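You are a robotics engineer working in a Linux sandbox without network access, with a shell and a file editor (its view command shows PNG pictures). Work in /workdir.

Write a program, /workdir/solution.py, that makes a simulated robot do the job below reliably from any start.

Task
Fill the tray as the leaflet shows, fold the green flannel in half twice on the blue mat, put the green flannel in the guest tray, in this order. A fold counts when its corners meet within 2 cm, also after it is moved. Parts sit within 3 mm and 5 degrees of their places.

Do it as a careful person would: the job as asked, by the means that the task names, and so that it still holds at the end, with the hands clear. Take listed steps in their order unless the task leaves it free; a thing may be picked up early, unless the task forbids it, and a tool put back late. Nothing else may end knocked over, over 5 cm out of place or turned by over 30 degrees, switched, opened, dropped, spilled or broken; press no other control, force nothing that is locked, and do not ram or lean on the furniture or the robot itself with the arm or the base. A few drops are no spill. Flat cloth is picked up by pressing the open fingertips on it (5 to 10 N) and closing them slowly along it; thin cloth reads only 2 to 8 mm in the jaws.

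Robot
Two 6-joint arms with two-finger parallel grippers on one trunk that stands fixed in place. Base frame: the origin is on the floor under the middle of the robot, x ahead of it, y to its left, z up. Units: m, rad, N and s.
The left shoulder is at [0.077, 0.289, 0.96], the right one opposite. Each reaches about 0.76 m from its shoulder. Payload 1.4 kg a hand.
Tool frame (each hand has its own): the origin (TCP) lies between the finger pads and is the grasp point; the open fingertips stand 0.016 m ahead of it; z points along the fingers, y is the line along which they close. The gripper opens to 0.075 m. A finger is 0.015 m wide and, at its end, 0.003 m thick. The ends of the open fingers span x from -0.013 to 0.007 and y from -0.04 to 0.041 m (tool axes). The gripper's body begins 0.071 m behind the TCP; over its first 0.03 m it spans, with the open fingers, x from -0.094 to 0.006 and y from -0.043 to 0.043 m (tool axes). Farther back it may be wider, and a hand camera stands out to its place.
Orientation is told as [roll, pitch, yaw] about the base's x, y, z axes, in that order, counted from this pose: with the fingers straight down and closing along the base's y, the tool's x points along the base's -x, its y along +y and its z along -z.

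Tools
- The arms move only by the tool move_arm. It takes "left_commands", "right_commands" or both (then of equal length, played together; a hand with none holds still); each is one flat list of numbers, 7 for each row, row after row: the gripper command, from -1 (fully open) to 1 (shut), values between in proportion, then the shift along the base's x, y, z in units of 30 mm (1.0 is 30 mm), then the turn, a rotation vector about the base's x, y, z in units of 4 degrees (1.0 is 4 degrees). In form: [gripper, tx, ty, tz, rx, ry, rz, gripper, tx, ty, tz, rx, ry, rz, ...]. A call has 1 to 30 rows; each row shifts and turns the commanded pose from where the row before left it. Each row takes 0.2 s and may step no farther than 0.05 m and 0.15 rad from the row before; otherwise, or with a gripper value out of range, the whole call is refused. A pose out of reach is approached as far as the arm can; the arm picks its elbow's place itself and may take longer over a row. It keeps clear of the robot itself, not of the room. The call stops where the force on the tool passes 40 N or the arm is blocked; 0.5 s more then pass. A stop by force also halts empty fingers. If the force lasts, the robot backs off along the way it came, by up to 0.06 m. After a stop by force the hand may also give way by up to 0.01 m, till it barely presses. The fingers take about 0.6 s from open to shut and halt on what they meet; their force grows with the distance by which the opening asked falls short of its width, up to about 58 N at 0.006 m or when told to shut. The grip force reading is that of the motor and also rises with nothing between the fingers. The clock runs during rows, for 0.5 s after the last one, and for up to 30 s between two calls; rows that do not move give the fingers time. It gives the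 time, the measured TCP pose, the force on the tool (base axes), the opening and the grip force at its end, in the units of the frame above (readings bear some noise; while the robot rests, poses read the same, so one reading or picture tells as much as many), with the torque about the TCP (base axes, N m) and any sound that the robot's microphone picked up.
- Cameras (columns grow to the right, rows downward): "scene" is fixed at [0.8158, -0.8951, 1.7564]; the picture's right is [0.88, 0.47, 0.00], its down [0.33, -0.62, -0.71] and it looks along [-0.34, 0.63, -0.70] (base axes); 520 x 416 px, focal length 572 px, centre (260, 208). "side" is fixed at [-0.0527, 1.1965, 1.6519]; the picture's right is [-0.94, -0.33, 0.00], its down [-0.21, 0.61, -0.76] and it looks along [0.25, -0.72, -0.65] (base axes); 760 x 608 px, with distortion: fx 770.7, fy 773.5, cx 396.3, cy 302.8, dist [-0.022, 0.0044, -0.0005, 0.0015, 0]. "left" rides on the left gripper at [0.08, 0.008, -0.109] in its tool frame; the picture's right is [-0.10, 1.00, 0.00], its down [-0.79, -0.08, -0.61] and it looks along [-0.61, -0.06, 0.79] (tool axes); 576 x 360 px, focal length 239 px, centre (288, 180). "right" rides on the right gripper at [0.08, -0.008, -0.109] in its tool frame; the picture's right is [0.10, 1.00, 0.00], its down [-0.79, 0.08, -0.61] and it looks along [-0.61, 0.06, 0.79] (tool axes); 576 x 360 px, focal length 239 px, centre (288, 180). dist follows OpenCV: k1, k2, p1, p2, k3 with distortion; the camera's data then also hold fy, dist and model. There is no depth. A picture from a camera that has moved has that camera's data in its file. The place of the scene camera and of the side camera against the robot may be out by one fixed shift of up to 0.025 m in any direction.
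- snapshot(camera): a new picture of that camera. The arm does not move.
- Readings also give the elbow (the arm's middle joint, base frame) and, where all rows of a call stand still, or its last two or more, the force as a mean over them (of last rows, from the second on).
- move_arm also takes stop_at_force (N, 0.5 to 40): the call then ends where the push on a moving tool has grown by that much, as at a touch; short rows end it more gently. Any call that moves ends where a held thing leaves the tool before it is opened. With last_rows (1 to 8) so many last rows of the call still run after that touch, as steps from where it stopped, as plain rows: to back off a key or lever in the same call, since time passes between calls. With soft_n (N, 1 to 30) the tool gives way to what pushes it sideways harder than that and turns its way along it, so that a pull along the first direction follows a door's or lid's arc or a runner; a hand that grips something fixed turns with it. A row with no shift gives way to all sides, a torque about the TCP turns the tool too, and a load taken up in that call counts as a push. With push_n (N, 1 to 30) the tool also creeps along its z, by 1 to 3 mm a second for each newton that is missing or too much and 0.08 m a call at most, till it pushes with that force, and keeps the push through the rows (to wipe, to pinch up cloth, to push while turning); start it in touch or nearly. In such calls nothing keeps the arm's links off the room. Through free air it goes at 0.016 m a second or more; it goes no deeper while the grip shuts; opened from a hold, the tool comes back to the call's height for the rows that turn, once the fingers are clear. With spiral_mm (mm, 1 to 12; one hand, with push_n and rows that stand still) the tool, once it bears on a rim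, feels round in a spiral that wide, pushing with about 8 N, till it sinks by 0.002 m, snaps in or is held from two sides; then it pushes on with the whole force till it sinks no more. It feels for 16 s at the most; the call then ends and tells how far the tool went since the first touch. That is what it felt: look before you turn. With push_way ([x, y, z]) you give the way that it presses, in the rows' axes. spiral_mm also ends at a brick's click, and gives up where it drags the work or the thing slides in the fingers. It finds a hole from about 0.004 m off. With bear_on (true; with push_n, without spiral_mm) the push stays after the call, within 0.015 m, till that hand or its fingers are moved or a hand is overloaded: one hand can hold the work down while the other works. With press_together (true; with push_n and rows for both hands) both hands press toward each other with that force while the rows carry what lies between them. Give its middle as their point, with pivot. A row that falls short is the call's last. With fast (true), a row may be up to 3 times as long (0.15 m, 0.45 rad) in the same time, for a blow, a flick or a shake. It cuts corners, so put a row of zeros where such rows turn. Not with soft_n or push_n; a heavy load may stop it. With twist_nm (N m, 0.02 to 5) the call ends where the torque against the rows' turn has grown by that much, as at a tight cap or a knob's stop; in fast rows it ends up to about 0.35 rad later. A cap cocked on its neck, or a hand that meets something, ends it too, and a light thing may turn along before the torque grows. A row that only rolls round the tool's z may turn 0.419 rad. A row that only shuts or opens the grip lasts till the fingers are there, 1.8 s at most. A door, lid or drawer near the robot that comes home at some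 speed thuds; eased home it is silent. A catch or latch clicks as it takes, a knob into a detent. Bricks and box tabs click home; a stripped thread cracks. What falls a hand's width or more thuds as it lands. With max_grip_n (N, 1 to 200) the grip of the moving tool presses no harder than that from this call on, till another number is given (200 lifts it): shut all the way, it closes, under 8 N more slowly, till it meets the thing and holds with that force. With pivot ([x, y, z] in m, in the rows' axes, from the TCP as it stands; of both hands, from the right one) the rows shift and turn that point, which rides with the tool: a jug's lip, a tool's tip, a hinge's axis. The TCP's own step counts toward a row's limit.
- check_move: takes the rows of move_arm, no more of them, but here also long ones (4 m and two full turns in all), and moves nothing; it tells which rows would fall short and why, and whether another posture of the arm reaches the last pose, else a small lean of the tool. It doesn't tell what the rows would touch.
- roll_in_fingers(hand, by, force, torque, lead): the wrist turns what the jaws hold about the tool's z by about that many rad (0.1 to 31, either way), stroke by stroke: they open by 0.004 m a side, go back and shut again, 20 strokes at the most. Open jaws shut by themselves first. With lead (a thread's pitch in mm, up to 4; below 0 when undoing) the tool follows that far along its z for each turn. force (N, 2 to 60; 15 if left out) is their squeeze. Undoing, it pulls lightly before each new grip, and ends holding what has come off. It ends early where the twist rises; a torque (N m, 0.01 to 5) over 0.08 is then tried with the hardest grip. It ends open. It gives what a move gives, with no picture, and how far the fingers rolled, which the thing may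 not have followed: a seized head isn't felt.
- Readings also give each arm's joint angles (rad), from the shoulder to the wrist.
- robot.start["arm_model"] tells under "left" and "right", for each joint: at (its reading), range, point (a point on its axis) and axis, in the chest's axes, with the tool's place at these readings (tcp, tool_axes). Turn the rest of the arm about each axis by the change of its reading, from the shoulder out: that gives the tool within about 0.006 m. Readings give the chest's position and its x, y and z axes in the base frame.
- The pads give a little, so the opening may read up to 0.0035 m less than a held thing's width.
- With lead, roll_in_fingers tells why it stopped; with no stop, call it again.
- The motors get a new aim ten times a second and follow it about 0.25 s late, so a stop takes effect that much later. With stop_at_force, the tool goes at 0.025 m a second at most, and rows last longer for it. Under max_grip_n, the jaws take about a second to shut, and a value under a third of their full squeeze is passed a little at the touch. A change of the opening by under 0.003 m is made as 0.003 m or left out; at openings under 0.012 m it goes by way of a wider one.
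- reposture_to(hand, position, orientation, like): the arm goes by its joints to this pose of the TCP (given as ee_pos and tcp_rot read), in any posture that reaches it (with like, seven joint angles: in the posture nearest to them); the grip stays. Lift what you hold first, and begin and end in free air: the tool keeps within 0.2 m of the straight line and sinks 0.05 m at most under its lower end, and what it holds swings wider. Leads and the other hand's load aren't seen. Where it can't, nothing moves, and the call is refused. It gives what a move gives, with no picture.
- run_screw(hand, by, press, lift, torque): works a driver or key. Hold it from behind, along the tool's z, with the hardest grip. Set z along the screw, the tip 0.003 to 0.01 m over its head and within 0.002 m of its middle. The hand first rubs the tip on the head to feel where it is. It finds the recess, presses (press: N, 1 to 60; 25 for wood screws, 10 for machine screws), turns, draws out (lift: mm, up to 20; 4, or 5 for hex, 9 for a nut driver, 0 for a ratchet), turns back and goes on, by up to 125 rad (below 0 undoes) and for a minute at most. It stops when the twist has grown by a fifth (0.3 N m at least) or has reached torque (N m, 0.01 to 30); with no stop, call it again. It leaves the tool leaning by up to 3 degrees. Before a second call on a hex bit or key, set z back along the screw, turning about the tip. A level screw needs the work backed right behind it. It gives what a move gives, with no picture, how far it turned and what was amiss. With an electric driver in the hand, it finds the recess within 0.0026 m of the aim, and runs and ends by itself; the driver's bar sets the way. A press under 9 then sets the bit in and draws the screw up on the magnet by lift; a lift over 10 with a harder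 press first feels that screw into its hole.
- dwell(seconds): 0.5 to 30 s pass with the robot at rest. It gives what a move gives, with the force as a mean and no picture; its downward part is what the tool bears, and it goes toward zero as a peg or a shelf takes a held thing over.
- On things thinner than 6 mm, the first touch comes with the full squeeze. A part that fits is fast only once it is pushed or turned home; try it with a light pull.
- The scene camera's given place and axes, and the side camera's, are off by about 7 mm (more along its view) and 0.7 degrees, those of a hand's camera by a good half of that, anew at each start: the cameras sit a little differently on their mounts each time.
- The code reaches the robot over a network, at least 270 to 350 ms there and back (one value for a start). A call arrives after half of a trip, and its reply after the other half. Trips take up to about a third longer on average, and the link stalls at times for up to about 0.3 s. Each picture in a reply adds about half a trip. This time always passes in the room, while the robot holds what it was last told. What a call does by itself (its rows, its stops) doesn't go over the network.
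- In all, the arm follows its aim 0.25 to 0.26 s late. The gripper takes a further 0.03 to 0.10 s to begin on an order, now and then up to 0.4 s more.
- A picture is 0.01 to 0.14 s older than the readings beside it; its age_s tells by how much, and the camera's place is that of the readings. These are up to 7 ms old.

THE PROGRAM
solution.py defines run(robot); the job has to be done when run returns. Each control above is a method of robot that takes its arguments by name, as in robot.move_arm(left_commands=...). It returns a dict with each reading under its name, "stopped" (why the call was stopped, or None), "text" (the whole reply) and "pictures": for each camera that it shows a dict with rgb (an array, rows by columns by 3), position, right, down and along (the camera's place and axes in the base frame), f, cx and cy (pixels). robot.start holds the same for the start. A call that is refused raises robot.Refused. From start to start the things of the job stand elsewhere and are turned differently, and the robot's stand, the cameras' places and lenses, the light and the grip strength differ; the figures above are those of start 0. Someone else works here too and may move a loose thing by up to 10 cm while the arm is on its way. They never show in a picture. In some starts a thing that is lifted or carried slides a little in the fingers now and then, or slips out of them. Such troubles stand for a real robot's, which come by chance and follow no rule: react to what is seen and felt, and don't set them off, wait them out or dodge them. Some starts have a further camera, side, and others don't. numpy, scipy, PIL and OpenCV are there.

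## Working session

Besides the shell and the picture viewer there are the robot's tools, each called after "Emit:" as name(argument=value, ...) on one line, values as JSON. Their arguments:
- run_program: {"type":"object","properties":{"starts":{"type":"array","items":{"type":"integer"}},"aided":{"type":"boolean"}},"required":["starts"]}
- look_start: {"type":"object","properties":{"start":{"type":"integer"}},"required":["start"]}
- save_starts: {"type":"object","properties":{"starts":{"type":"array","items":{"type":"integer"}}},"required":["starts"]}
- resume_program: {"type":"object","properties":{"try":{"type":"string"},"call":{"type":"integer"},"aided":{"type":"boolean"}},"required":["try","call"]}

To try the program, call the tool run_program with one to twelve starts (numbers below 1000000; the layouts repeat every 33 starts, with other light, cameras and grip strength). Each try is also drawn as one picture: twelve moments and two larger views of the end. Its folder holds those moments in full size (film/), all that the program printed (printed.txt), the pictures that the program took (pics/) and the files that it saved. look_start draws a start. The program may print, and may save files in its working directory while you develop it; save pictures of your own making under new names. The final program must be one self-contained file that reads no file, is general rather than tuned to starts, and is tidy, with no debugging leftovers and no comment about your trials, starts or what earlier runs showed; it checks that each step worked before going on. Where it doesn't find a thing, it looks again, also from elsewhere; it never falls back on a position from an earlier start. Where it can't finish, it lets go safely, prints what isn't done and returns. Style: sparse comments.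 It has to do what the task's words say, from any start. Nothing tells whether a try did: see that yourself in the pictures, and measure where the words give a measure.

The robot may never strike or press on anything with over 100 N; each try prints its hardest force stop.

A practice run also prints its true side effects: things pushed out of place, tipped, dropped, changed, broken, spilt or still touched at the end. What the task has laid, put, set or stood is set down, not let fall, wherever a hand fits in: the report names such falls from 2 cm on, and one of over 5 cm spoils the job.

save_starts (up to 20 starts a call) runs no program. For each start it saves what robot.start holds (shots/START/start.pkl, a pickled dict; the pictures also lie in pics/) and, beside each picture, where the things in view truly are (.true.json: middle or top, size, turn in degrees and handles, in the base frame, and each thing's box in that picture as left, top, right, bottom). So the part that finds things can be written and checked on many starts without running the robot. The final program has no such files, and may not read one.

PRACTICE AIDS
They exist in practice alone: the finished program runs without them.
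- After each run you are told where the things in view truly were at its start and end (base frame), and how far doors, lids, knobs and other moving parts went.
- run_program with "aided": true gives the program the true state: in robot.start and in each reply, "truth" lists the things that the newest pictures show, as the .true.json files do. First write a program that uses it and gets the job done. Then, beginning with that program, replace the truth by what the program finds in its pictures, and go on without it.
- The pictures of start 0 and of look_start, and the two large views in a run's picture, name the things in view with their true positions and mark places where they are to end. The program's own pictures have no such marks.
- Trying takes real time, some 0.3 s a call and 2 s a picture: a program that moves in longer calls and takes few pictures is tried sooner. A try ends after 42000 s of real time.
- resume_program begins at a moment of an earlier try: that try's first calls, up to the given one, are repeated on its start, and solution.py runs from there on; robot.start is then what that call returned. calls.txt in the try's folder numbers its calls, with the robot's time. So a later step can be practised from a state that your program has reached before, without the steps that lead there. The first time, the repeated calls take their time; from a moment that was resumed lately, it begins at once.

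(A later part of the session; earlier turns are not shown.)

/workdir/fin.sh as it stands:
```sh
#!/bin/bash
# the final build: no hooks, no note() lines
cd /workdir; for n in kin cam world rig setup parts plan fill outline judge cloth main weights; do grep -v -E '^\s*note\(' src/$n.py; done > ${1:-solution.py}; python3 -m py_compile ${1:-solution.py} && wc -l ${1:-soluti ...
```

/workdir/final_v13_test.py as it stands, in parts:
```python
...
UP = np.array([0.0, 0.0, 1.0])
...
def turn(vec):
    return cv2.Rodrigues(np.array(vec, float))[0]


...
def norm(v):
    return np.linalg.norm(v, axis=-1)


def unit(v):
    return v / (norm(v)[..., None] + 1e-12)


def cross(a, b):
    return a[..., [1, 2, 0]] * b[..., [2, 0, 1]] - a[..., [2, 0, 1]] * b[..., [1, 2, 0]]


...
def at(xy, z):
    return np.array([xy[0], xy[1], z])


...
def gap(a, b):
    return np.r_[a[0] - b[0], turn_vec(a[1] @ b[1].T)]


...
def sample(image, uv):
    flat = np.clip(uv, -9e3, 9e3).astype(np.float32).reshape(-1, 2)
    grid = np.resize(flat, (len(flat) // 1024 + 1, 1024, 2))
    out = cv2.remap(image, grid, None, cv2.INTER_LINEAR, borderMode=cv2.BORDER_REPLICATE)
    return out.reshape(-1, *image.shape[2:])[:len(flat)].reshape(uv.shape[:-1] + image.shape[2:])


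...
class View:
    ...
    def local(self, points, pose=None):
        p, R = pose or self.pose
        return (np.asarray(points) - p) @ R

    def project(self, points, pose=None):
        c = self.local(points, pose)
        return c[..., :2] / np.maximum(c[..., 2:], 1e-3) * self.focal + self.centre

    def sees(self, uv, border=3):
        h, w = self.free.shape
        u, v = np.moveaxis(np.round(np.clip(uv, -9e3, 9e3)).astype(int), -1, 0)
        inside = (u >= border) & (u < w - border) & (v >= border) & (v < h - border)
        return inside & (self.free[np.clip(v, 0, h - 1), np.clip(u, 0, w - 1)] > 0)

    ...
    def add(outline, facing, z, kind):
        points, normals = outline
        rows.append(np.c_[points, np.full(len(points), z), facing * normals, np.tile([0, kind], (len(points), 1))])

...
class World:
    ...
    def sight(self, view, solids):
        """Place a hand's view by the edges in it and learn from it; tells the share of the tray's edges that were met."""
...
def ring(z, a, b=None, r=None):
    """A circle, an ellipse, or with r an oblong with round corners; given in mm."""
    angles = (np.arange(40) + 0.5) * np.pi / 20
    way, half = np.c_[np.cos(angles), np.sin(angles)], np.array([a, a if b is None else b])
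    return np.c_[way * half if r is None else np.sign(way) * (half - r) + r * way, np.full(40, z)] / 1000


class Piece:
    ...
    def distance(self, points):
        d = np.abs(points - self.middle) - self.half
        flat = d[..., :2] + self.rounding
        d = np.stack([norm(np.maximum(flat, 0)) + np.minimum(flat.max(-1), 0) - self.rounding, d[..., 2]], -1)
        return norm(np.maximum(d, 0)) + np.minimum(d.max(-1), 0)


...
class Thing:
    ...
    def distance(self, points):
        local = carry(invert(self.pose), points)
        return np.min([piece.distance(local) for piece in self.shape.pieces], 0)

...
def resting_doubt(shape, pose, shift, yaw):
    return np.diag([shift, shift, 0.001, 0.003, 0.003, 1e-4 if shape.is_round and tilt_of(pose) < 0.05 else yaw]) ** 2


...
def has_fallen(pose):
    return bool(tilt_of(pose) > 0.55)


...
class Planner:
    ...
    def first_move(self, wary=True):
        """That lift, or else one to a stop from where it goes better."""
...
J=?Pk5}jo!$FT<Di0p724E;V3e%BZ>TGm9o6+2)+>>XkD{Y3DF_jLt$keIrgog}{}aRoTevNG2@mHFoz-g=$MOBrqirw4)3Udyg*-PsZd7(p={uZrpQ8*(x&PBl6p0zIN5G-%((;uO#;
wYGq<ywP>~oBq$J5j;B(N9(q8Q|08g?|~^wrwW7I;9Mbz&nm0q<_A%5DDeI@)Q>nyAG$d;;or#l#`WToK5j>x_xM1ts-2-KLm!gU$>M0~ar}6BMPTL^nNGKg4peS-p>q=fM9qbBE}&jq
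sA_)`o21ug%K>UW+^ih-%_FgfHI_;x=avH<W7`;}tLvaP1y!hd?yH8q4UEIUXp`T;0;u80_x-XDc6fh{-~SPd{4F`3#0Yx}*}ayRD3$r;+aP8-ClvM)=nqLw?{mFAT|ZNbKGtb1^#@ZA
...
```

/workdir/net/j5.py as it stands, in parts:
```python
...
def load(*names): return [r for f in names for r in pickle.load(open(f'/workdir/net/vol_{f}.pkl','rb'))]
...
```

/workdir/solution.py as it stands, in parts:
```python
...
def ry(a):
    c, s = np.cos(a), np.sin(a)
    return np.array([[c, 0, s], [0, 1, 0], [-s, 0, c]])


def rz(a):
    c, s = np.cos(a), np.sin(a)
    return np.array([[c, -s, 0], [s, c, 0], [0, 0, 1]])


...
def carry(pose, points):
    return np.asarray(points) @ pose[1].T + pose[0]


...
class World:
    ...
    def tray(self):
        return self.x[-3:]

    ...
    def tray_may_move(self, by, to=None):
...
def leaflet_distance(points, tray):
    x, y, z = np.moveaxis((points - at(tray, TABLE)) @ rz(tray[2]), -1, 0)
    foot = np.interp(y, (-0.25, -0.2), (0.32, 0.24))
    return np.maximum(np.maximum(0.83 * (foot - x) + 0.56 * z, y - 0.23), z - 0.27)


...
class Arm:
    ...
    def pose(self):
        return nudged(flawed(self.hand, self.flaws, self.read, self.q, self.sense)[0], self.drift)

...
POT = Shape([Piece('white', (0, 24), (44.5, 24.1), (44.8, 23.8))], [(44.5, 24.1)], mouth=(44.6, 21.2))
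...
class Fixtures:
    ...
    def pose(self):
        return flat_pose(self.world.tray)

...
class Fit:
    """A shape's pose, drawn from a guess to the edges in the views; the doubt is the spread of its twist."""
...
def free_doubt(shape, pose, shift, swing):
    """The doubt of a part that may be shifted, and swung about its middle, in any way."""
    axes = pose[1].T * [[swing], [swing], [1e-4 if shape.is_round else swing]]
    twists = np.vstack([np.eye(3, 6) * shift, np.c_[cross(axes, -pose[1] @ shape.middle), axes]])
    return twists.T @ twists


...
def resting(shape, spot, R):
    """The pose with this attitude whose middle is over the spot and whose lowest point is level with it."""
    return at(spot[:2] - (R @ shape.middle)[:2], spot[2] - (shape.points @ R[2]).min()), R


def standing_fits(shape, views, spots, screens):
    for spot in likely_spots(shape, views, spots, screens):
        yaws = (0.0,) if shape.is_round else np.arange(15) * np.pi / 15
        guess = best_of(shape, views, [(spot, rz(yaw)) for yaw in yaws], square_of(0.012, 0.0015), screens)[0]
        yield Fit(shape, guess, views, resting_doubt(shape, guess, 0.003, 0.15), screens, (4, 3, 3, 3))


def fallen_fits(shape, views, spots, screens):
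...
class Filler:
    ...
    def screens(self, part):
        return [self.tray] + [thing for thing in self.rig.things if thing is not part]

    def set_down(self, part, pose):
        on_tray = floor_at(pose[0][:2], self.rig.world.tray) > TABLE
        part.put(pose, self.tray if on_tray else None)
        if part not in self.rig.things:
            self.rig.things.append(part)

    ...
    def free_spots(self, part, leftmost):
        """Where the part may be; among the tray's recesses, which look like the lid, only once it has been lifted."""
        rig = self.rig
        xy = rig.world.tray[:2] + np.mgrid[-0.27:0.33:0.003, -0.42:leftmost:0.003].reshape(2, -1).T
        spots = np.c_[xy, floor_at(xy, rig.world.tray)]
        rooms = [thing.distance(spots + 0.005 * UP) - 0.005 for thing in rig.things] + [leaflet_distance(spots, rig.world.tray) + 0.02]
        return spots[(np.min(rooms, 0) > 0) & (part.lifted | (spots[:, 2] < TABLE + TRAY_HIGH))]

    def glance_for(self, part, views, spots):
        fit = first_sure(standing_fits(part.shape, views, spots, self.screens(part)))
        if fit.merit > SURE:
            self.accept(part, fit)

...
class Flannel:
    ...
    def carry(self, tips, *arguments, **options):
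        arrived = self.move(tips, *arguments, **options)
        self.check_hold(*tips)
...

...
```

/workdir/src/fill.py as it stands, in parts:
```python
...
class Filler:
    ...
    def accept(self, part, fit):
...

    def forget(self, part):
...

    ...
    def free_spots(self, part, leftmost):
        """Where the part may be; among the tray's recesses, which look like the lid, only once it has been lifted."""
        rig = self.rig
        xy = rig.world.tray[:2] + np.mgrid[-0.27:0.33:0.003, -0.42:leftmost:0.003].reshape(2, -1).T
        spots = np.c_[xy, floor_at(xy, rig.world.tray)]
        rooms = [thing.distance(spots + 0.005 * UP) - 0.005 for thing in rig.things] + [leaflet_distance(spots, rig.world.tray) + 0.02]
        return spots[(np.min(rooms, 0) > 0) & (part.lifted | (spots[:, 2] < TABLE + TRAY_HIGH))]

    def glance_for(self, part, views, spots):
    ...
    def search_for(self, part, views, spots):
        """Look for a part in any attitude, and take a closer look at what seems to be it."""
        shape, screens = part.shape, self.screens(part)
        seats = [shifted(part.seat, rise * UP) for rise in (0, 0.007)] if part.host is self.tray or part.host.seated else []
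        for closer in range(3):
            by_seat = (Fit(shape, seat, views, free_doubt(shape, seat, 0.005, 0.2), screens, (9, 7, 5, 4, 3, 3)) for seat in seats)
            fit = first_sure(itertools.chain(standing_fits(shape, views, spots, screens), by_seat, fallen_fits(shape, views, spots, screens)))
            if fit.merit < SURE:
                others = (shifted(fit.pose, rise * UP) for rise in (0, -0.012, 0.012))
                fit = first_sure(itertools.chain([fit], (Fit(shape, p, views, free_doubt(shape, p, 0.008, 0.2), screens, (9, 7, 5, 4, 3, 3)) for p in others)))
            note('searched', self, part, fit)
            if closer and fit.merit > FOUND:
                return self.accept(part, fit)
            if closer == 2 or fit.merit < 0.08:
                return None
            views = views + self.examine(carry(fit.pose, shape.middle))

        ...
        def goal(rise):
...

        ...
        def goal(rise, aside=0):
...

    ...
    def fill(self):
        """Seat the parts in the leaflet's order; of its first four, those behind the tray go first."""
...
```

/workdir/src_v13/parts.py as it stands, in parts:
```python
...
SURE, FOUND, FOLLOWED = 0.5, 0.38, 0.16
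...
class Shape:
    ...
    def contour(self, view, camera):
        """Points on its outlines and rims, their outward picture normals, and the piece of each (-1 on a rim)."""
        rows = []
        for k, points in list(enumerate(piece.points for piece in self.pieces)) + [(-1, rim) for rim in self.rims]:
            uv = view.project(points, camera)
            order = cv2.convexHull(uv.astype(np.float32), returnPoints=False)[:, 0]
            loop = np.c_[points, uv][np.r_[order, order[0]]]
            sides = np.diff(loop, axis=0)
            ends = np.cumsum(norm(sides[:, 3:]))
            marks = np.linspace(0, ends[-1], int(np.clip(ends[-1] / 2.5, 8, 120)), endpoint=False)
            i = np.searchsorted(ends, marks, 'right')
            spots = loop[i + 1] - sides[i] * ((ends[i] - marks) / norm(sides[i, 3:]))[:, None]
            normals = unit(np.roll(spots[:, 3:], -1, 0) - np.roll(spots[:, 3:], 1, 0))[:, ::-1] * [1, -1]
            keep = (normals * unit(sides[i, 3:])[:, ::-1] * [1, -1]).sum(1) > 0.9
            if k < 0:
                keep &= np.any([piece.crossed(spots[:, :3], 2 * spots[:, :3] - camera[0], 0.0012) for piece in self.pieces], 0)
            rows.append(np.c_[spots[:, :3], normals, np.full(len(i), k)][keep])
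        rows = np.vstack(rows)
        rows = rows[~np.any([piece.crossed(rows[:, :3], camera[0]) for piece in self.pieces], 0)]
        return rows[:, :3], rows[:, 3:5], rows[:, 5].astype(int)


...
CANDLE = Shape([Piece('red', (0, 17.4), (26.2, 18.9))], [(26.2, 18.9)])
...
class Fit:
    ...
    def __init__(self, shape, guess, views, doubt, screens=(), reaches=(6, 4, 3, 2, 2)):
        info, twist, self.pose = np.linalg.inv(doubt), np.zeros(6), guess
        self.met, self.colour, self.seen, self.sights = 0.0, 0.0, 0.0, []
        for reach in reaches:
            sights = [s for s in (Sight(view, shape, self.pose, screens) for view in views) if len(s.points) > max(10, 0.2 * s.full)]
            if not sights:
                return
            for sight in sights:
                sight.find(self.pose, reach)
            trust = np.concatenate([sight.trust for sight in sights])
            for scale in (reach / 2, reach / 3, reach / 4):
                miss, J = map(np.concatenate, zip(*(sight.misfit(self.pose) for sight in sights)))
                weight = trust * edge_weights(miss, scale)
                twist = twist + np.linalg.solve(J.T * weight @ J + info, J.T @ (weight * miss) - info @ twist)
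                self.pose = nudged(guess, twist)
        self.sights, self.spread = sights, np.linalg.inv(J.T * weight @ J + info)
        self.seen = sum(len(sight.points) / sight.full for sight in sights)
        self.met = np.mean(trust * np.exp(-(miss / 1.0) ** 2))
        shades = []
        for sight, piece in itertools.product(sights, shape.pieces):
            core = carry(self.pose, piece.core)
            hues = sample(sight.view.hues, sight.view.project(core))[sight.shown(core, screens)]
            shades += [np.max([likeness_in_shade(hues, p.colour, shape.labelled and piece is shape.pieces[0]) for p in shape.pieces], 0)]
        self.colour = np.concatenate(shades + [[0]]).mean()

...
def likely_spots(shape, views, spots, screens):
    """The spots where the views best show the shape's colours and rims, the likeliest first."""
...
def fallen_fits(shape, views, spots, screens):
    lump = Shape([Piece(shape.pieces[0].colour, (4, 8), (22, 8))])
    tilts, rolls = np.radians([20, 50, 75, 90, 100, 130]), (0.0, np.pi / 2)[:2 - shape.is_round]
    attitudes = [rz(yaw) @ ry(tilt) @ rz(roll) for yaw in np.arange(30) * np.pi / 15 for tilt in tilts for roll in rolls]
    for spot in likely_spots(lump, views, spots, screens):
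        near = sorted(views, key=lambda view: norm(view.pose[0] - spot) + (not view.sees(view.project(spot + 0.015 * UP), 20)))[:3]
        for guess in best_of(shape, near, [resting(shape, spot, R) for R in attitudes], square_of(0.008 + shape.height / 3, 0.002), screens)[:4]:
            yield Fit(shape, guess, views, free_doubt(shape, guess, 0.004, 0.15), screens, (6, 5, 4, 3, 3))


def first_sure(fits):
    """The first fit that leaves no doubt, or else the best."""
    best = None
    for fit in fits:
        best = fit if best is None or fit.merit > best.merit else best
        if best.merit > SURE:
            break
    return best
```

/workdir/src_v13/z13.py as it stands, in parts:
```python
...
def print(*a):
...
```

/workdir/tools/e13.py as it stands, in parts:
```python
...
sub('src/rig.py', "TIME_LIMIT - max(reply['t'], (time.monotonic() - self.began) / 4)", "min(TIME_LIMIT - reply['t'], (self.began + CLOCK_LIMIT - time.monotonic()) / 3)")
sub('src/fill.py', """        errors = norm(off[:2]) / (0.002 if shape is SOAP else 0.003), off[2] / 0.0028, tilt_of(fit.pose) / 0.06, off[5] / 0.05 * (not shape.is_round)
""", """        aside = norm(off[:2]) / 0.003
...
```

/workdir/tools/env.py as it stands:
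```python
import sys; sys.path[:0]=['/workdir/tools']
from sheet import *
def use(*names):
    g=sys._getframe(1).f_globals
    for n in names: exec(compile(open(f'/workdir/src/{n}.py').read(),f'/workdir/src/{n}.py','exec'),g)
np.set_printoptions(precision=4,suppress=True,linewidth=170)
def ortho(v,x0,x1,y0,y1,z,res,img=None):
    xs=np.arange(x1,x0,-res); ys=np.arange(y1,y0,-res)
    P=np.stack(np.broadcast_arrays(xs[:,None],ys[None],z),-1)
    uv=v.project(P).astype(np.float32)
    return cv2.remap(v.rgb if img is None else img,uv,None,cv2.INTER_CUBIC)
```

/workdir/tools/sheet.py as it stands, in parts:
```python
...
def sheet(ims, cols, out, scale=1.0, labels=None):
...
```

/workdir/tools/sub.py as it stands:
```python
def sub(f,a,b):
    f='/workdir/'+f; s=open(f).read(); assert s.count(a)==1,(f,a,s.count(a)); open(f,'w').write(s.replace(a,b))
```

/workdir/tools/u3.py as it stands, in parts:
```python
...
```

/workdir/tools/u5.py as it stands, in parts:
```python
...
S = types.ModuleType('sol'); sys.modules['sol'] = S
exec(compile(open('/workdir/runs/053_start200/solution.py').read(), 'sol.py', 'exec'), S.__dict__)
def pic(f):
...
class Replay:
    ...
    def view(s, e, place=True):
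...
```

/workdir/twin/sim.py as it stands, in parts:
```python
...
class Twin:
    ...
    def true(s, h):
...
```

```bash
cd /workdir/tools; sed -i "s#exec(compile(open('/workdir/runs/053_start200/solution.py').read()#import os\nexec(compile(open(os.environ.get('SOL', '/workdir/solution.py')).read()#" u5.py; cat > w9.py <<'E'
from u5 import *
import time
np.set_printoptions(precision=3, suppress=True, linewidth=170)
if os.path.exists('/tmp/w9.pkl'): rig, V = pickle.load(open('/tmp/w9.pkl', 'rb'))
else:
    R = Replay('058', 232); rig = R.rig; rig.things = rig.things[:4]; rig.world.tray_may_move(.002)
    V = {e[0]: R.view(e) for e in R.T if 240 <= e[0] <= 288}; rig.robot = None
    pickle.dump((rig, V), open('/tmp/w9.pkl', 'wb'))
f = S.Filler(rig); rig.things = []
for p in f.parts[:4]: f.set_down(p, p.seat); p.seated = True
pot = f.parts[4]; pot.lifted = True
views = [V[n] for n in range(242, 253, 2)]
for p in f.parts[5:]: f.glance_for(p, views, f.free_spots(p, .12)); print(p.name, p in rig.things and p.pose[0])
def show(fit): print('   ', S.carry(fit.pose, S.POT.middle), fit.pose[1][:, 2], 'met %.2f col %.2f seen %.1f merit %.2f leaf %.3f' % (fit.met, fit.colour, fit.seen, fit.merit, S.leaflet_distance(S.carry(fit.pose, S.POT.middle), rig.world.tray)))
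if __name__ == '__main__':
    print(rig.world.tray)
    spots, sc = f.free_spots(pot, .12), f.screens(pot)
    for fit in S.standing_fits(S.POT, views, spots, sc): show(fit)
    print('fallen'); t = time.time()
    for fit in S.fallen_fits(S.POT, views, spots, sc): show(fit)
    print(time.time() - t, 'at truth')
    for vs in (views, views + [V[281], V[283]], [V[281], V[283]]):
        for a in (-.2, np.pi - .2):
            g = S.resting(S.POT, np.r_[rig.world.tray[:2] + [.127, -.189], .74], S.rz(a) @ S.ry(np.pi / 2))
            show(S.Fit(S.POT, g, vs, S.free_doubt(S.POT, g, .004, .15), sc, (6, 5, 4, 3, 3)))
E
time python w9.py
```

```text
dish [ 0.37  -0.292  0.741]
candle [ 0.707 -0.377  0.741]
soap [ 0.468 -0.294  0.74 ]
lid [ 0.424 -0.381  0.741]
[ 0.505 -0.101  0.001]
    [ 0.634 -0.292  0.763] [-0. -0.  1.] met 0.28 col 0.99 seen 4.3 merit 0.28 leaf 0.105
    [ 0.634 -0.292  0.763] [-0. -0.  1.] met 0.28 col 0.99 seen 4.3 merit 0.28 leaf 0.105
    [ 0.754 -0.155  0.763] [-0. -0.  1.] met 0.20 col 0.85 seen 3.7 merit 0.17 leaf 0.005
    [ 0.632 -0.292  0.762] [-0. -0.  1.] met 0.25 col 0.99 seen 4.4 merit 0.25 leaf 0.107
fallen
    [ 0.774 -0.035  0.77 ] [0.748 0.174 0.641] met 0.46 col 0.80 seen 1.9 merit 0.37 leaf -0.007
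    [ 0.783 -0.035  0.762] [-0.053  0.998  0.028] met 0.36 col 0.79 seen 1.9 merit 0.29 leaf -0.019
    [ 0.772 -0.036  0.768] [-0.607  0.731  0.313] met 0.50 col 0.87 seen 2.0 merit 0.44 leaf -0.007
    [ 0.777 -0.036  0.773] [0.74  0.311 0.597] met 0.33 col 0.75 seen 1.9 merit 0.25 leaf -0.008
    [ 0.774 -0.337  0.772] [ 0.46   0.668 -0.585] met 0.25 col 0.14 seen 3.5 merit 0.04 leaf 0.043
    [ 0.772 -0.336  0.772] [ 0.546  0.59  -0.595] met 0.26 col 0.14 seen 3.5 merit 0.04 leaf 0.043
    [ 0.779 -0.327  0.771] [-0.853 -0.001 -0.521] met 0.34 col 0.05 seen 3.6 merit 0.02 leaf 0.025
    [ 0.785 -0.327  0.762] [ 0.055  0.998 -0.036] met 0.24 col 0.13 seen 3.5 merit 0.03 leaf 0.015
    [ 0.777 -0.348  0.772] [-0.842  0.007 -0.54 ] met 0.35 col 0.05 seen 3.6 merit 0.02 leaf 0.055
    [ 0.774 -0.337  0.772] [ 0.46   0.668 -0.585] met 0.25 col 0.14 seen 3.5 merit 0.04 leaf 0.043
    [ 0.772 -0.336  0.772] [ 0.546  0.59  -0.595] met 0.26 col 0.14 seen 3.5 merit 0.04 leaf 0.043
    [ 0.777 -0.348  0.772] [-0.824 -0.137 -0.55 ] met 0.34 col 0.07 seen 3.6 merit 0.02 leaf 0.054
    [ 0.779 -0.328  0.771] [-0.852 -0.005 -0.524] met 0.34 col 0.04 seen 3.6 merit 0.01 leaf 0.026
    [ 0.774 -0.337  0.772] [ 0.456  0.664 -0.593] met 0.25 col 0.14 seen 3.5 merit 0.04 leaf 0.042
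    [ 0.774 -0.297  0.772] [ 0.508 -0.579 -0.637] met 0.26 col 0.71 seen 3.4 merit 0.19 leaf -0.006
    [ 0.773 -0.336  0.772] [ 0.557  0.575 -0.599] met 0.25 col 0.14 seen 3.5 merit 0.04 leaf 0.042
7.304741144180298 at truth
    [ 0.633 -0.291  0.765] [ 0.981 -0.195  0.014] met 0.76 col 0.99 seen 4.7 merit 0.75 leaf 0.108
    [ 0.632 -0.291  0.765] [-0.98   0.195 -0.045] met 0.63 col 0.99 seen 4.9 merit 0.63 leaf 0.108
    [ 0.633 -0.291  0.765] [ 0.983 -0.181 -0.014] met 0.62 col 0.99 seen 6.7 merit 0.62 leaf 0.107
    [ 0.631 -0.291  0.766] [-0.982  0.187 -0.039] met 0.57 col 0.99 seen 6.9 merit 0.57 leaf 0.109
    [ 0.632 -0.29   0.765] [ 0.981 -0.195  0.012] met 0.79 col 0.98 seen 2.0 merit 0.77 leaf 0.108
    [ 0.632 -0.289  0.765] [-0.979  0.201 -0.025] met 0.69 col 0.98 seen 2.0 merit 0.68 leaf 0.108
real	0m16.994s
user	0m22.306s
sys	0m1.388s
```

```bash
cd /workdir/tools; cat > e14.py <<'E'
from sub import sub
sub('src/parts.py', """Points on its outlines and rims, their outward picture normals, and the piece of each (-1 on a rim).""", """Points on its outlines and rims, their outward picture normals, and the piece of each (-1 on the rim, -2 on a mouth within).""")
sub('src/parts.py', "[(-1, rim) for rim in self.rims]:", "list(zip((-1, -2), self.rims)):")
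sub('src/parts.py', "self.met, self.colour, self.seen, self.sights = 0.0, 0.0, 0.0, []", "self.met = self.colour = self.seen = self.form = 0.0")
sub('src/parts.py', "self.sights, self.spread = sights, np.linalg.inv(J.T * weight @ J + info)", "self.spread = np.linalg.inv(J.T * weight @ J + info)")
sub('src/parts.py', "        self.met = np.mean(trust * np.exp(-(miss / 1.0) ** 2))\n", """        hits, pieces = trust * np.exp(-miss ** 2), np.concatenate([sight.pieces for sight in sights])
        self.met = hits.mean()
        self.form = (hits[pieces >= 0].sum() + (hits[pieces == -2] - 0.45).sum()) / max((pieces >= 0).sum(), 1)
        self.dbg = [(round(hits[m].mean(), 2), m.sum()) for m in (pieces >= 0, pieces == -1, pieces == -2) if m.any()]
""")
E
python e14.py; grep -n "\.sights" ../src/{fill,plan,cloth,parts,q0}.py; cd ..; ./fin.sh /tmp/t.py; cd tools; cat > w10.py <<'E'
from w9 import *
sc = f.screens(pot)
for ns in ([242], [246], [248], [250], [252], [281], [283], range(242, 253, 2), [281, 283]):
    vs = [V[n] for n in ns]; out = []
    for a in (-.2, np.pi - .2):
        g = S.resting(S.POT, np.r_[rig.world.tray[:2] + [.127, -.189], .74], S.rz(a) @ S.ry(np.pi / 2))
        F = S.Fit(S.POT, g, vs, S.free_doubt(S.POT, g, .002, .1), sc, (4, 3, 3)); out += ['%.2f' % F.form, [tuple(map(float, d)) for d in F.dbg]]
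    print(list(ns), *out)
R = Replay('058', 232); R.rig.things = []
W = [R.view(e) for e in R.T if e[2] in S.SIDE][10:10] if 0 else [R.view(e) for e in [e for e in R.T if e[2] in S.SIDE][10:16]]
g = (np.array([.523, -.388, .74]), np.eye(3))
for vs in [[w] for w in W] + [W]:
    F = S.Fit(S.POT, g, vs, S.free_doubt(S.POT, g, .002, .1), [], (4, 3, 3)); print('standing', F.form, [tuple(map(float, d)) for d in getattr(F, 'dbg', [])])
E
time SOL=/tmp/t.py python w10.py; grep -l "pot" ../runs/03[0-9]_*/say.txt | head -0; grep -h -E "searched +pot|searched.*pot" ../runs/0[345]*/say.txt | cut -c1-200 | head -20
```

```text
3298 /tmp/t.py
dish [ 0.37  -0.292  0.741]
candle [ 0.707 -0.377  0.741]
soap [ 0.468 -0.294  0.74 ]
lid [ 0.424 -0.381  0.741]
[242] 0.52 [(0.52, 23.0)] 0.81 [(0.54, 23.0), (0.62, 8.0), (0.69, 25.0)]
[246] 0.84 [(0.84, 48.0)] 0.91 [(0.79, 48.0), (0.71, 13.0), (0.66, 27.0)]
[248] 0.86 [(0.86, 57.0)] 0.95 [(0.85, 57.0), (0.68, 15.0), (0.77, 16.0)]
[250] 0.92 [(0.92, 67.0)] 1.02 [(0.92, 67.0), (0.27, 18.0), (0.75, 24.0)]
[252] 0.88 [(0.88, 79.0)] 0.71 [(0.84, 78.0), (0.61, 24.0), (0.13, 32.0)]
[281] 0.81 [(0.81, 85.0)] 0.88 [(0.8, 85.0), (0.56, 22.0), (0.74, 23.0)]
[283] 0.93 [(0.93, 72.0)] 0.99 [(0.93, 72.0), (0.09, 19.0), (0.58, 33.0)]
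[242, 244, 246, 248, 250, 252] 0.76 [(0.76, 287.0)] 0.72 [(0.74, 287.0), (0.63, 81.0), (0.4, 134.0)]
[281, 283] 0.79 [(0.79, 158.0)] 0.81 [(0.78, 158.0), (0.55, 41.0), (0.54, 55.0)]
standing 0.0 []
standing 0.9051324396136032 [(0.66, 22.0), (0.96, 6.0), (0.94, 11.0)]
standing 1.3317213911686592 [(0.93, 53.0), (0.91, 17.0), (0.98, 40.0)]
standing 1.3288822000214728 [(0.9, 38.0), (0.94, 3.0), (0.93, 34.0)]
standing 1.3217847666552909 [(0.93, 60.0), (0.98, 18.0), (0.99, 44.0)]
standing 0.0 []
standing 1.1331480124079192 [(0.84, 173.0), (0.84, 41.0), (0.84, 129.0)]
[623 1425s] searched pot m0.47 c0.84 s1.5 err(219,152,-22) tilt0/101
[628 1461s] searched pot m0.49 c0.89 s3.5 err(224,153,-25) tilt0/88
real	0m7.094s
user	0m10.566s
sys	0m0.779s
```

```bash
cd /workdir/tools; grep -l -E "searched pot" ../runs/0[345]*/say.txt; cat > w10.py <<'E'
from w9 import *
from sheet import sheet
def hollow(pose, views, z):
    out = []
    for v in views:
        face = S.carry(pose, [0, 0, z / 1000]); c = S.unit(v.pose[0] - face) @ pose[1][:, 2] * (1 if z else -1)
        uv = [v.project(S.carry(pose, S.ring(z, r))) for r in (8, 15, 22.7)]
        if c > .3 and v.sees(uv[2]).all():
            L = [np.log(S.sample(v.light, u)) for u in uv]; out.append('c%.2f d%.2f in %.2f %.2f sd %.2f' % (c, S.norm(v.pose[0] - face), L[0].mean() - L[2].mean(), L[1].mean() - L[2].mean(), np.r_[L[0], L[1]].std()))
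            x, y = uv[2].mean(0).astype(int); ims.append(cv2.resize(cv2.getRectSubPix(np.ascontiguousarray(v.rgb), (80, 80), (float(x), float(y))), (200, 200)))
    print(*out, sep='\n')
ims = []
g = S.resting(S.POT, np.r_[rig.world.tray[:2] + [.127, -.189], .74], S.rz(-.2) @ S.ry(np.pi / 2)); vs = views + [V[281], V[283]]
F = S.Fit(S.POT, g, vs, S.free_doubt(S.POT, g, .002, .1), [], (4, 3, 3)); hollow(F.pose, vs, 0)
R = Replay('058', 232); R.rig.things = []
W = [R.view(e) for e in [e for e in R.T if e[2] in S.SIDE][10:16]] + [R.view(e) for e in R.T if 213 < e[0] < 220]
g = (np.array([.523, -.388, .74]), np.eye(3)); print('standing')
F = S.Fit(S.POT, g, W, S.free_doubt(S.POT, g, .002, .1), [], (4, 3, 3)); hollow(F.pose, W, 44.6)
sheet(ims, 9, '/workdir/v/a.png', 1)
E
SOL=/tmp/t.py python w10.py
```

```text
../runs/031_start1/say.txt
dish [ 0.37  -0.292  0.741]
candle [ 0.707 -0.377  0.741]
soap [ 0.468 -0.294  0.74 ]
lid [ 0.424 -0.381  0.741]
c0.58 d0.37 in -0.02 -0.04 sd 0.07
c0.32 d0.33 in -0.00 -0.02 sd 0.06
c0.43 d0.31 in -0.06 -0.06 sd 0.07
c0.52 d0.27 in 0.00 -0.02 sd 0.05
standing
c0.90 d0.29 in -0.63 -0.61 sd 0.08
c0.68 d0.16 in -0.88 -0.74 sd 0.13
c0.58 d0.14 in -1.11 -0.87 sd 0.18
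```

View /workdir/v/a.png

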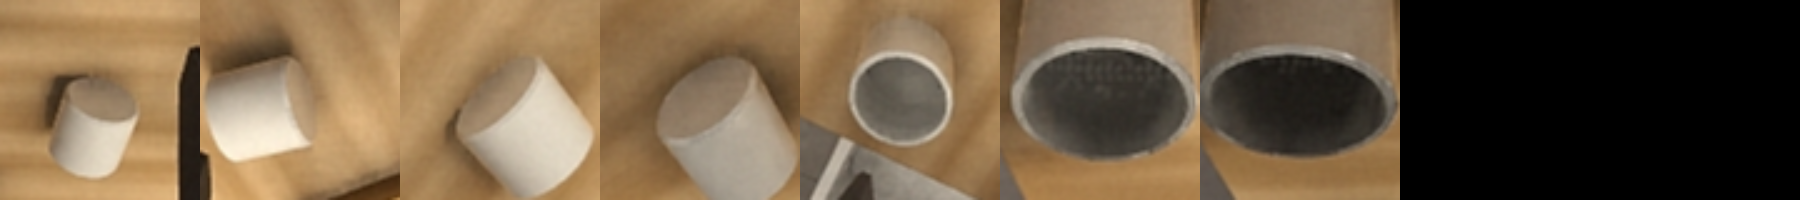

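```bash
cd /workdir; cp src_v13/parts.py src/parts.py; cd tools; cat > e14.py <<'E'
from sub import sub
sub('src/parts.py', "self.met, self.colour, self.seen, self.sights = 0.0, 0.0, 0.0, []", "self.met = self.outline_met = self.colour = self.seen = 0.0")
sub('src/parts.py', "self.sights, self.spread = sights, np.linalg.inv(J.T * weight @ J + info)", "self.spread = np.linalg.inv(J.T * weight @ J + info)")
sub('src/parts.py', "        self.met = np.mean(trust * np.exp(-(miss / 1.0) ** 2))\n", """        hits, on_outline = trust * np.exp(-miss ** 2), np.concatenate([sight.pieces >= 0 for sight in sights])
        self.met, self.outline_met = hits.mean(), hits @ on_outline / max(on_outline.sum(), 1)
""")
sub('src/parts.py', "    for spot in likely_spots(lump, views, spots, screens):\n", "    for spot in likely_spots(shape if shape is POT else lump, views, spots, screens):\n")
sub('src/parts.py', """def first_sure(fits):""", '''def hollowness(pose, views):
    """Positive if the pot's top looks like a mouth, darker than its rim; negative if it is as even as a base."""
    total = 0.0
    for view in views:
        frontal = unit(view.pose[0] - carry(pose, POT.height * UP)) @ pose[1][:, 2]
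        inside, rim = (view.project(carry(pose, ring(44.6, radius))) for radius in (12, 22.7))
        if frontal > 0.2 and view.sees(rim).all():
            contrast = np.abs(np.log(sample(view.light, inside) / sample(view.light, rim).mean())).mean()
            total += frontal * min(contrast - 0.18, 0.18)
    return total


def right_way_round(shape, fit, views, screens):
    """Of a lying pot or candle, whose ends look alike: this fit, or the one with the ends swapped."""
    middle = carry(fit.pose, shape.middle)
    R = turn(np.pi * unit(cross(fit.pose[1][:, 2], UP))) @ fit.pose[1]
    swapped = middle - R @ shape.middle, R
    fits = [Fit(shape, pose, views, free_doubt(shape, pose, 0.002, 0.1), screens, (4, 3, 3)) for pose in (fit.pose, swapped)]
    return max(fits, key=lambda each: each.outline_met + 3 * hollowness(each.pose, views) * (shape is POT))


def first_sure(fits):''')
sub('src/fill.py', "[leaflet_distance(spots, rig.world.tray) + 0.02]", "[leaflet_distance(spots, rig.world.tray) - 0.005]")
sub('src/fill.py', """            if closer and fit.merit > FOUND:
                return self.accept(part, fit)""", """            if closer and fit.merit > FOUND:
                alike = shape in (POT, CANDLE) and has_fallen(fit.pose)
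                return self.accept(part, right_way_round(shape, fit, views, screens) if alike else fit)""")
E
python e14.py; cd ..; ./fin.sh /tmp/t.py; cd tools; cat > w10.py <<'E'
from w9 import *
import glob
for first in (242, 268):
    views = [V[n] for n in range(first, first + 11, 2)]; f.forget(pot)
    f.examine = lambda p: (print('examine', p), [V[281], V[283]])[1]
    t = time.time(); f.search_for(pot, views, f.free_spots(pot, .12)); print(pot in rig.things and (S.carry(pot.pose, S.POT.middle), pot.pose[1][:, 2]), time.time() - t)
m = S.Planner(rig, pot).first_move(); print(m and (m.arm.hand, m.lean, m.merit, m.goal[0], m.goal[1][:, 2]))
worst = []
for s in range(33):
    T = json.load(open(f'/workdir/shots/{s}/pics/000_scene.true.json')); T = T if isinstance(T, list) else T['things']
    tr = [t for t in T if 'tray' in t['name']]; 
    if s == 0: print(tr)
    c = next(t for t in tr if 'centre' in t)['centre'] if any('centre' in t for t in tr) else np.add(tr[0]['top'], [.057, 0, 0])
    for t in T:
        if any(k in t['name'] for k in ('bottle', 'pot', 'lid', 'soap', 'dish', 'candle', 'paste')) and 'centre' in t:
            worst.append((round(float(S.leaflet_distance(S.at(t['centre'], .74), np.r_[c[:2], 0])), 3), s, t['name']))
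print(sorted(worst)[:5])
E
SOL=/tmp/t.py python w10.py | cut -c1-600
```

```text
3318 /tmp/t.py
dish [ 0.37  -0.292  0.741]
candle [ 0.707 -0.377  0.741]
soap [ 0.468 -0.294  0.74 ]
lid [ 0.424 -0.381  0.741]
examine [ 0.633 -0.291  0.765]
(array([ 0.633, -0.291,  0.764]), array([ 0.983, -0.182, -0.014])) 10.676480531692505
examine [ 0.632 -0.291  0.765]
(array([ 0.632, -0.291,  0.765]), array([ 0.982, -0.189,  0.013])) 11.317211866378784
('right', np.float64(2.0), np.float64(0.842084796835304), array([ 0.401, -0.086,  0.772]), array([ 0.756, -0.655,  0.013]))
[{'name': 'guest tray', 'top': [0.398, 0.0, 0.748], 'size': [0.2, 0.2], 'yaw': -90.0}, {'name': 'guest tray', 'centre': [0.455, 0.0, 0.754], 'size': [0.216, 0.33, 0.028], 'yaw': -90.0, 'tilt': 0, 'foot_top_z': [0.74, 0.768], 'box': [228, 178, 391, 289]}]
[(0.016, 31, 'mini toothpaste'), (0.017, 24, 'orange mini bottle'), (0.022, 0, 'mini toothpaste'), (0.022, 26, 'pink mini bottle'), (0.025, 0, 'green mini bottle')]
```

```bash
cd /workdir/tools; python - <<'E'
from sub import sub
sub('src/fill.py', "        rooms = [thing.distance(spots + 0.005 * UP) - 0.005 for thing in rig.things] + [leaflet_distance(spots, rig.world.tray) - 0.005]\n",
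"""        rooms = [thing.distance(spots + 0.005 * UP) - 0.005 for thing in rig.things]
        rooms.append(leaflet_distance(spots, rig.world.tray) + (-0.01 if part.shape is POT else 0.02))  # both are white
""")
E
cd ..; ./fin.sh /tmp/t.py; cd tools; cat > w11.py <<'E'
from u5 import *
np.set_printoptions(precision=1, suppress=True, linewidth=170)
st, lo = int(sys.argv[1]), float(sys.argv[2])
R = Replay('058', st); rig = R.rig; rig.world.tray_may_move(.002)
dish, soap = rig.things[5], rig.things[7]
for e in R.T:
    if e[1] < lo or e[2] not in S.SIDE: continue
    g = S.View(pic(e[3])); uv = g.project(soap.pose[0][None])[0]
    if g.local(soap.pose[0][None])[0, 2] < .03 or not (10 < uv[0] < 566 and 10 < uv[1] < 300) or S.norm(g.pose[0] - soap.pose[0]) > .5: continue
    v = R.view(e); out = []
    for p in (dish, soap):
        F = S.Fit(p.shape, p.pose, [v], S.resting_doubt(p.shape, p.pose, .004, .05), [dish.host] + [t for t in rig.things if t is not p], (9, 6, 4, 3, 2, 2))
        out += [S.gap(F.pose, p.pose)[:3] * 1e3, 'm%.2f s%.1f' % (F.met, F.seen)]
    if F.seen > .3: print(e[:3], *out, 'rel', out[2][:2] - out[0][:2], flush=True)
E
(SOL=/tmp/t.py python w11.py 241 640 > /tmp/a.txt &  SOL=/tmp/t.py python w11.py 253 760 > /tmp/b.txt; wait); cat /tmp/a.txt; echo; cat /tmp/b.txt; sed -n 538,570p ../runs/058_start241/calls.txt | awk '{printf "%s %s %s | ", $1, $2, substr($4,1,4)}'; ls ../runs/058_start241/film ../runs/058_start253/film
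```

```text
3319 /tmp/t.py
(373, 657.2, 'left') [-0.5  2.   0.9] m0.78 s0.8 [ 0.2 -0.4  0.4] m0.75 s1.0 rel [ 0.7 -2.3]
(375, 661.4, 'left') [-2.5  1.2  0.1] m0.80 s0.9 [-2.4 -0.1  0.1] m0.75 s1.0 rel [ 0.  -1.3]
(378, 671.8, 'right') [-0.6 -1.7  0.9] m0.71 s0.8 [-0.2  1.2  0.5] m0.74 s0.8 rel [0.5 3. ]
(380, 676.0, 'right') [0.  1.9 0.7] m0.58 s0.8 [2.4 0.6 0.3] m0.67 s0.7 rel [ 2.4 -1.3]
(414, 733.6, 'left') [ 0.8  2.  -0.1] m0.53 s0.8 [1.7 2.2 0.3] m0.57 s0.6 rel [0.9 0.2]
(419, 748.4, 'left') [-1.1  1.4  1.3] m0.73 s0.8 [-0.5 -1.   0.7] m0.70 s1.0 rel [ 0.6 -2.3]
(421, 752.7, 'left') [-0.7  0.3  0.8] m0.68 s0.9 [-0.9 -0.7  0.1] m0.60 s1.0 rel [-0.2 -1. ]
(424, 762.9, 'right') [-1.3 -1.3  0.1] m0.74 s0.7 [-0.9  2.1  0.3] m0.72 s0.8 rel [0.4 3.3]
(542, 1092.2, 'right') [-0.5  2.  -0. ] m0.58 s0.7 [ 4.3 -1.8  0.1] m0.88 s0.7 rel [ 4.8 -3.8]
(557, 1133.4, 'left') [0.1 1.4 0. ] m0.57 s0.7 [ 3.4 -2.2  0.1] m0.90 s0.7 rel [ 3.4 -3.6]
(567, 1149.4, 'left') [2.  0.7 0.1] m0.91 s0.3 [ 3.3 -3.3  1.2] m0.84 s0.6 rel [ 1.3 -4. ]

(428, 764.5, 'left') [-0.6  1.3  0.1] m0.55 s0.7 [3.9 0.3 0.3] m0.22 s0.7 rel [ 4.5 -1. ]
(444, 788.2, 'left') [0.1 1.2 0.1] m0.86 s0.8 [-0.3 -0.8  0.5] m0.83 s1.0 rel [-0.4 -2. ]
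(446, 792.5, 'left') [0.1 1.2 0. ] m0.78 s0.9 [-0.7 -0.1  0.2] m0.73 s0.8 rel [-0.7 -1.3]
(449, 802.9, 'right') [ 0.5 -1.   0.1] m0.76 s0.8 [-0.1 -1.   0.2] m0.88 s0.8 rel [-0.6  0. ]
(451, 807.2, 'right') [-0.2  1.3  0.5] m0.67 s0.8 [ 1.3 -0.3  0.5] m0.76 s0.7 rel [ 1.5 -1.6]
(468, 839.7, 'right') [ 0.2 -0.6 -0. ] m0.71 s0.7 [-0.4  0.3  0. ] m0.87 s0.6 rel [-0.6  0.9]
(472, 844.6, 'right') [ 0.5  1.  -0.1] m0.71 s0.6 [-0.5 -0.9 -0.1] m0.70 s0.5 rel [-1.  -1.9]
(485, 866.8, 'right') [0.4 0.9 0.1] m0.80 s0.8 [ 0.  -1.   0.1] m0.82 s0.8 rel [-0.4 -2. ]
(487, 871.1, 'right') [ 0.7  1.3 -0.4] m0.91 s0.8 [-0.1 -0.6  0.3] m0.94 s1.0 rel [-0.8 -1.9]
(490, 881.2, 'left') [-0.5  0.3  1.1] m0.78 s0.8 [-0.1 -1.4  0.6] m0.79 s1.0 rel [ 0.3 -1.7]
(492, 885.6, 'left') [ 0.   0.7 -0.4] m0.76 s0.9 [-0.8 -0.5  0. ] m0.63 s0.9 rel [-0.8 -1.2]
(495, 895.9, 'right') [ 0.  -1.   0.1] m0.76 s0.7 [-0.6  2.7  0.3] m0.83 s0.7 rel [-0.6  3.7]
(497, 900.1, 'right') [ 0.7  1.1 -0.1] m0.92 s0.6 [ 0.  -0.7  0.3] m0.92 s0.6 rel [-0.7 -1.7]
(689, 1489.6, 'right') [0.2 1.4 0. ] m0.65 s0.8 [ 1.1 -2.7 -0.1] m0.77 s0.7 rel [ 0.9 -4.1]
(713, 1546.4, 'left') [2.2 0.3 0.3] m0.93 s0.3 [ 3.4 -3.8  1.1] m0.80 s0.5 rel [ 1.1 -4.1]
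538 1080.5 move | 539 1080.8 snap | 540 1087.2 move | 541 1091.9 move | 542 1092.2 snap | 543 1097.2 move | 544 1100.2 move | 545 1102.1 move | 546 1104.1 move | 547 1105.5 move | 548 1108.1 move | 549 1109.7 move | 550 1112.7 move | 551 1117.3 move | 552 1121.8 move | 553 1126.0 move | 554 1128.0 move | 555 1129.9 move | 556 1133.1 move | 557 1133.4 snap | 558 1136.8 move | 559 1137.1 snap | 560 1139.9 move | 561 1140.2 snap | 562 1143.1 move | 563 1143.4 snap | 564 1146.2 move | 565 1146.5 snap | 566 1149.1 move | 567 1149.4 snap | 568 1154.3 move | 569 1155.3 repo | 570 1156.5 move | ../runs/058_start241/film:
00_0s.png
01_36s.png
02_90s.png
03_127s.png
04_185s.png
05_263s.png
06_402s.png
07_557s.png
08_693s.png
09_817s.png
10_1018s.png
11_1157s.png

../runs/058_start253/film:
00_0s.png
01_49s.png
02_104s.png
03_153s.png
04_238s.png
05_369s.png
06_568s.png
07_739s.png
08_912s.png
09_1068s.png
10_1321s.png
11_1554s.png
```

```bash
cd /workdir/tools; cat > w12.py <<'E'
from env import *
import glob, json
use('kin', 'cam')
from scipy import ndimage
for d in sorted(glob.glob('/workdir/runs/05[38]_start*')):
    fs = sorted(glob.glob(d + '/film/*.png')); c = json.load(open(d + '/pics/000_scene.json')); out = []
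    last = None
    for f in fs[::-1]:
        rgb = cv2.imread(f)[..., ::-1]; c['rgb'] = rgb; v = View(c)
        L = np.log(cv2.GaussianBlur(rgb.astype(np.float32), (0, 0), .7) + 5); m = np.clip((np.minimum(L[..., 0] - L[..., 1] + .04, L[..., 2] - L[..., 1]) - .04) / .1, 0, 1) * (L[..., 2] - L[..., 0] > -.12)
        if last is None:
            k = cv2.GaussianBlur(m * (rgb.max(2) > 100), (0, 0), 4); k[:120] = 0; last = np.unravel_index(k.argmax(), k.shape)
        y, x = last; w = m[y - 16:y + 17, x - 16:x + 17]
        if w.sum() < 30: out.append((f, None, 0)); continue
        uv = np.array(ndimage.center_of_mass(w))[::-1] + [x - 16, y - 16]
        ray = v.pose[1] @ np.r_[(uv - v.centre) / v.focal, 1]; P = v.pose[0] + ray * (.783 - v.pose[0][2]) / ray[2]; out.append((f, P, w.sum()))
    P0, a0 = out[0][1:]
    if P0 is None: continue
    print(d[-12:], *['%s(%.1f,%.1f)' % (f.split('_')[-1][:-5], *((P - P0)[:2] * 1e3)) for f, P, a in out[::-1] if P is not None and abs(a / a0 - 1) < .08])
E
python w12.py; for s in 241 253; do grep -n repost ../runs/058_start$s/calls.txt | cut -d: -f2 | tr '\n' '|'; echo; done
```

```text
053_start200 722(1.2,-1.8) 892(-0.1,-0.7) 1098(-0.0,-0.8) 1438(-0.5,-0.8) 1779(-0.1,-0.7) 2132(0.0,0.0)
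053_start203 1228(0.4,0.4) 1515(0.4,0.4) 1781(0.4,0.5) 2108(0.0,0.0)
053_start206 872(-10.4,3.1) 1344(-10.5,3.2) 2051(-10.5,3.2) 3110(-10.5,3.2) 3829(-10.5,3.2) 4707(-10.5,3.2) 5794(-10.4,3.1) 7907(-0.2,0.4) 9124(0.0,0.0)
053_start209 1135(-0.3,0.6) 1562(-0.4,0.5) 1928(-0.4,0.7) 2335(0.0,0.0)
053_start212 882(0.2,0.0) 2277(0.0,0.0)
053_start215 938(0.0,-1.1) 1613(-0.3,-2.1) 2981(0.0,0.0)
053_start218 1923(-4.4,-1.1) 2629(-4.5,-1.1) 3233(-2.9,-1.8) 3977(-2.9,-1.5) 5503(0.0,0.0)
053_start221 1424(0.2,0.7) 1953(0.2,0.6) 2540(0.1,0.4) 2818(0.2,0.7) 3231(0.0,0.0)
053_start224 819(-0.1,0.3) 1024(0.4,0.8) 1263(-0.6,0.2) 1570(0.2,1.0) 1896(0.0,0.0)
053_start227 748(-1.0,-0.3) 1147(0.0,1.0) 1747(0.1,0.8) 2392(0.1,1.0) 3103(0.4,1.4) 3819(0.0,0.9) 4712(0.0,1.0) 5797(0.0,0.9) 6921(0.0,0.0)
053_start231 791(-0.2,1.4) 932(-0.3,1.3) 1152(-0.2,1.3) 1293(0.0,0.0)
058_start232 0(-0.0,0.1) 22(0.4,-0.0) 60(0.5,-0.1) 90(0.6,-0.4) 118(0.4,0.1) 209(0.4,-0.0) 293(0.4,0.0) 366(0.4,-0.2) 463(0.6,-0.3) 651(0.4,0.0) 691(0.0,0.0)
058_start235 1147(-0.3,0.5) 1581(-0.3,0.6) 2168(-0.2,0.3) 2671(-0.2,0.5) 3137(-0.0,1.8) 3629(0.0,0.0)
058_start238 1718(-0.3,-0.5) 2124(-0.3,-0.5) 2572(0.0,0.0)
058_start241 693(-3.2,4.7) 817(-3.2,4.8) 1018(-3.2,4.7) 1157(0.0,0.0)
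058_start244 1183(0.3,0.8) 1631(0.2,0.8) 2234(0.2,0.8) 2751(0.2,0.8) 3216(0.2,0.7) 3726(0.0,0.0)
058_start247 795(1.5,-0.6) 1093(0.0,-0.1) 1675(0.0,-0.1) 2291(0.1,0.5) 2834(-0.1,0.1) 3318(0.0,-0.0) 4094(-0.0,-0.1) 4632(0.0,0.0)
058_start250 723(-0.6,-0.7) 1105(-0.7,-0.7) 1782(-0.7,-0.6) 2081(0.0,0.0)
058_start253 1554(0.0,0.0)
058_start256 815(0.1,0.6) 1010(0.1,0.9) 1254(0.1,0.9) 1551(0.2,0.5) 2126(0.1,0.7) 2406(0.0,0.0)
058_start259 1358(0.4,0.8) 1865(0.3,0.6) 2562(0.4,0.7) 3150(0.4,0.7) 3871(0.4,0.7) 4528(0.3,0.7) 5370(0.0,0.0)
058_start262 1220(0.1,0.3) 1507(0.0,0.3) 2064(0.0,0.2) 2417(0.1,0.3) 2816(0.0,0.0)
1 0.9 s reposture_to|3 5.8 s reposture_to|443 810.7 s reposture_to|569 1155.3 s reposture_to|
1 0.9 s reposture_to|3 6.0 s reposture_to|191 341.7 s reposture_to|514 945.9 s reposture_to|715 1552.3 s reposture_to|
```

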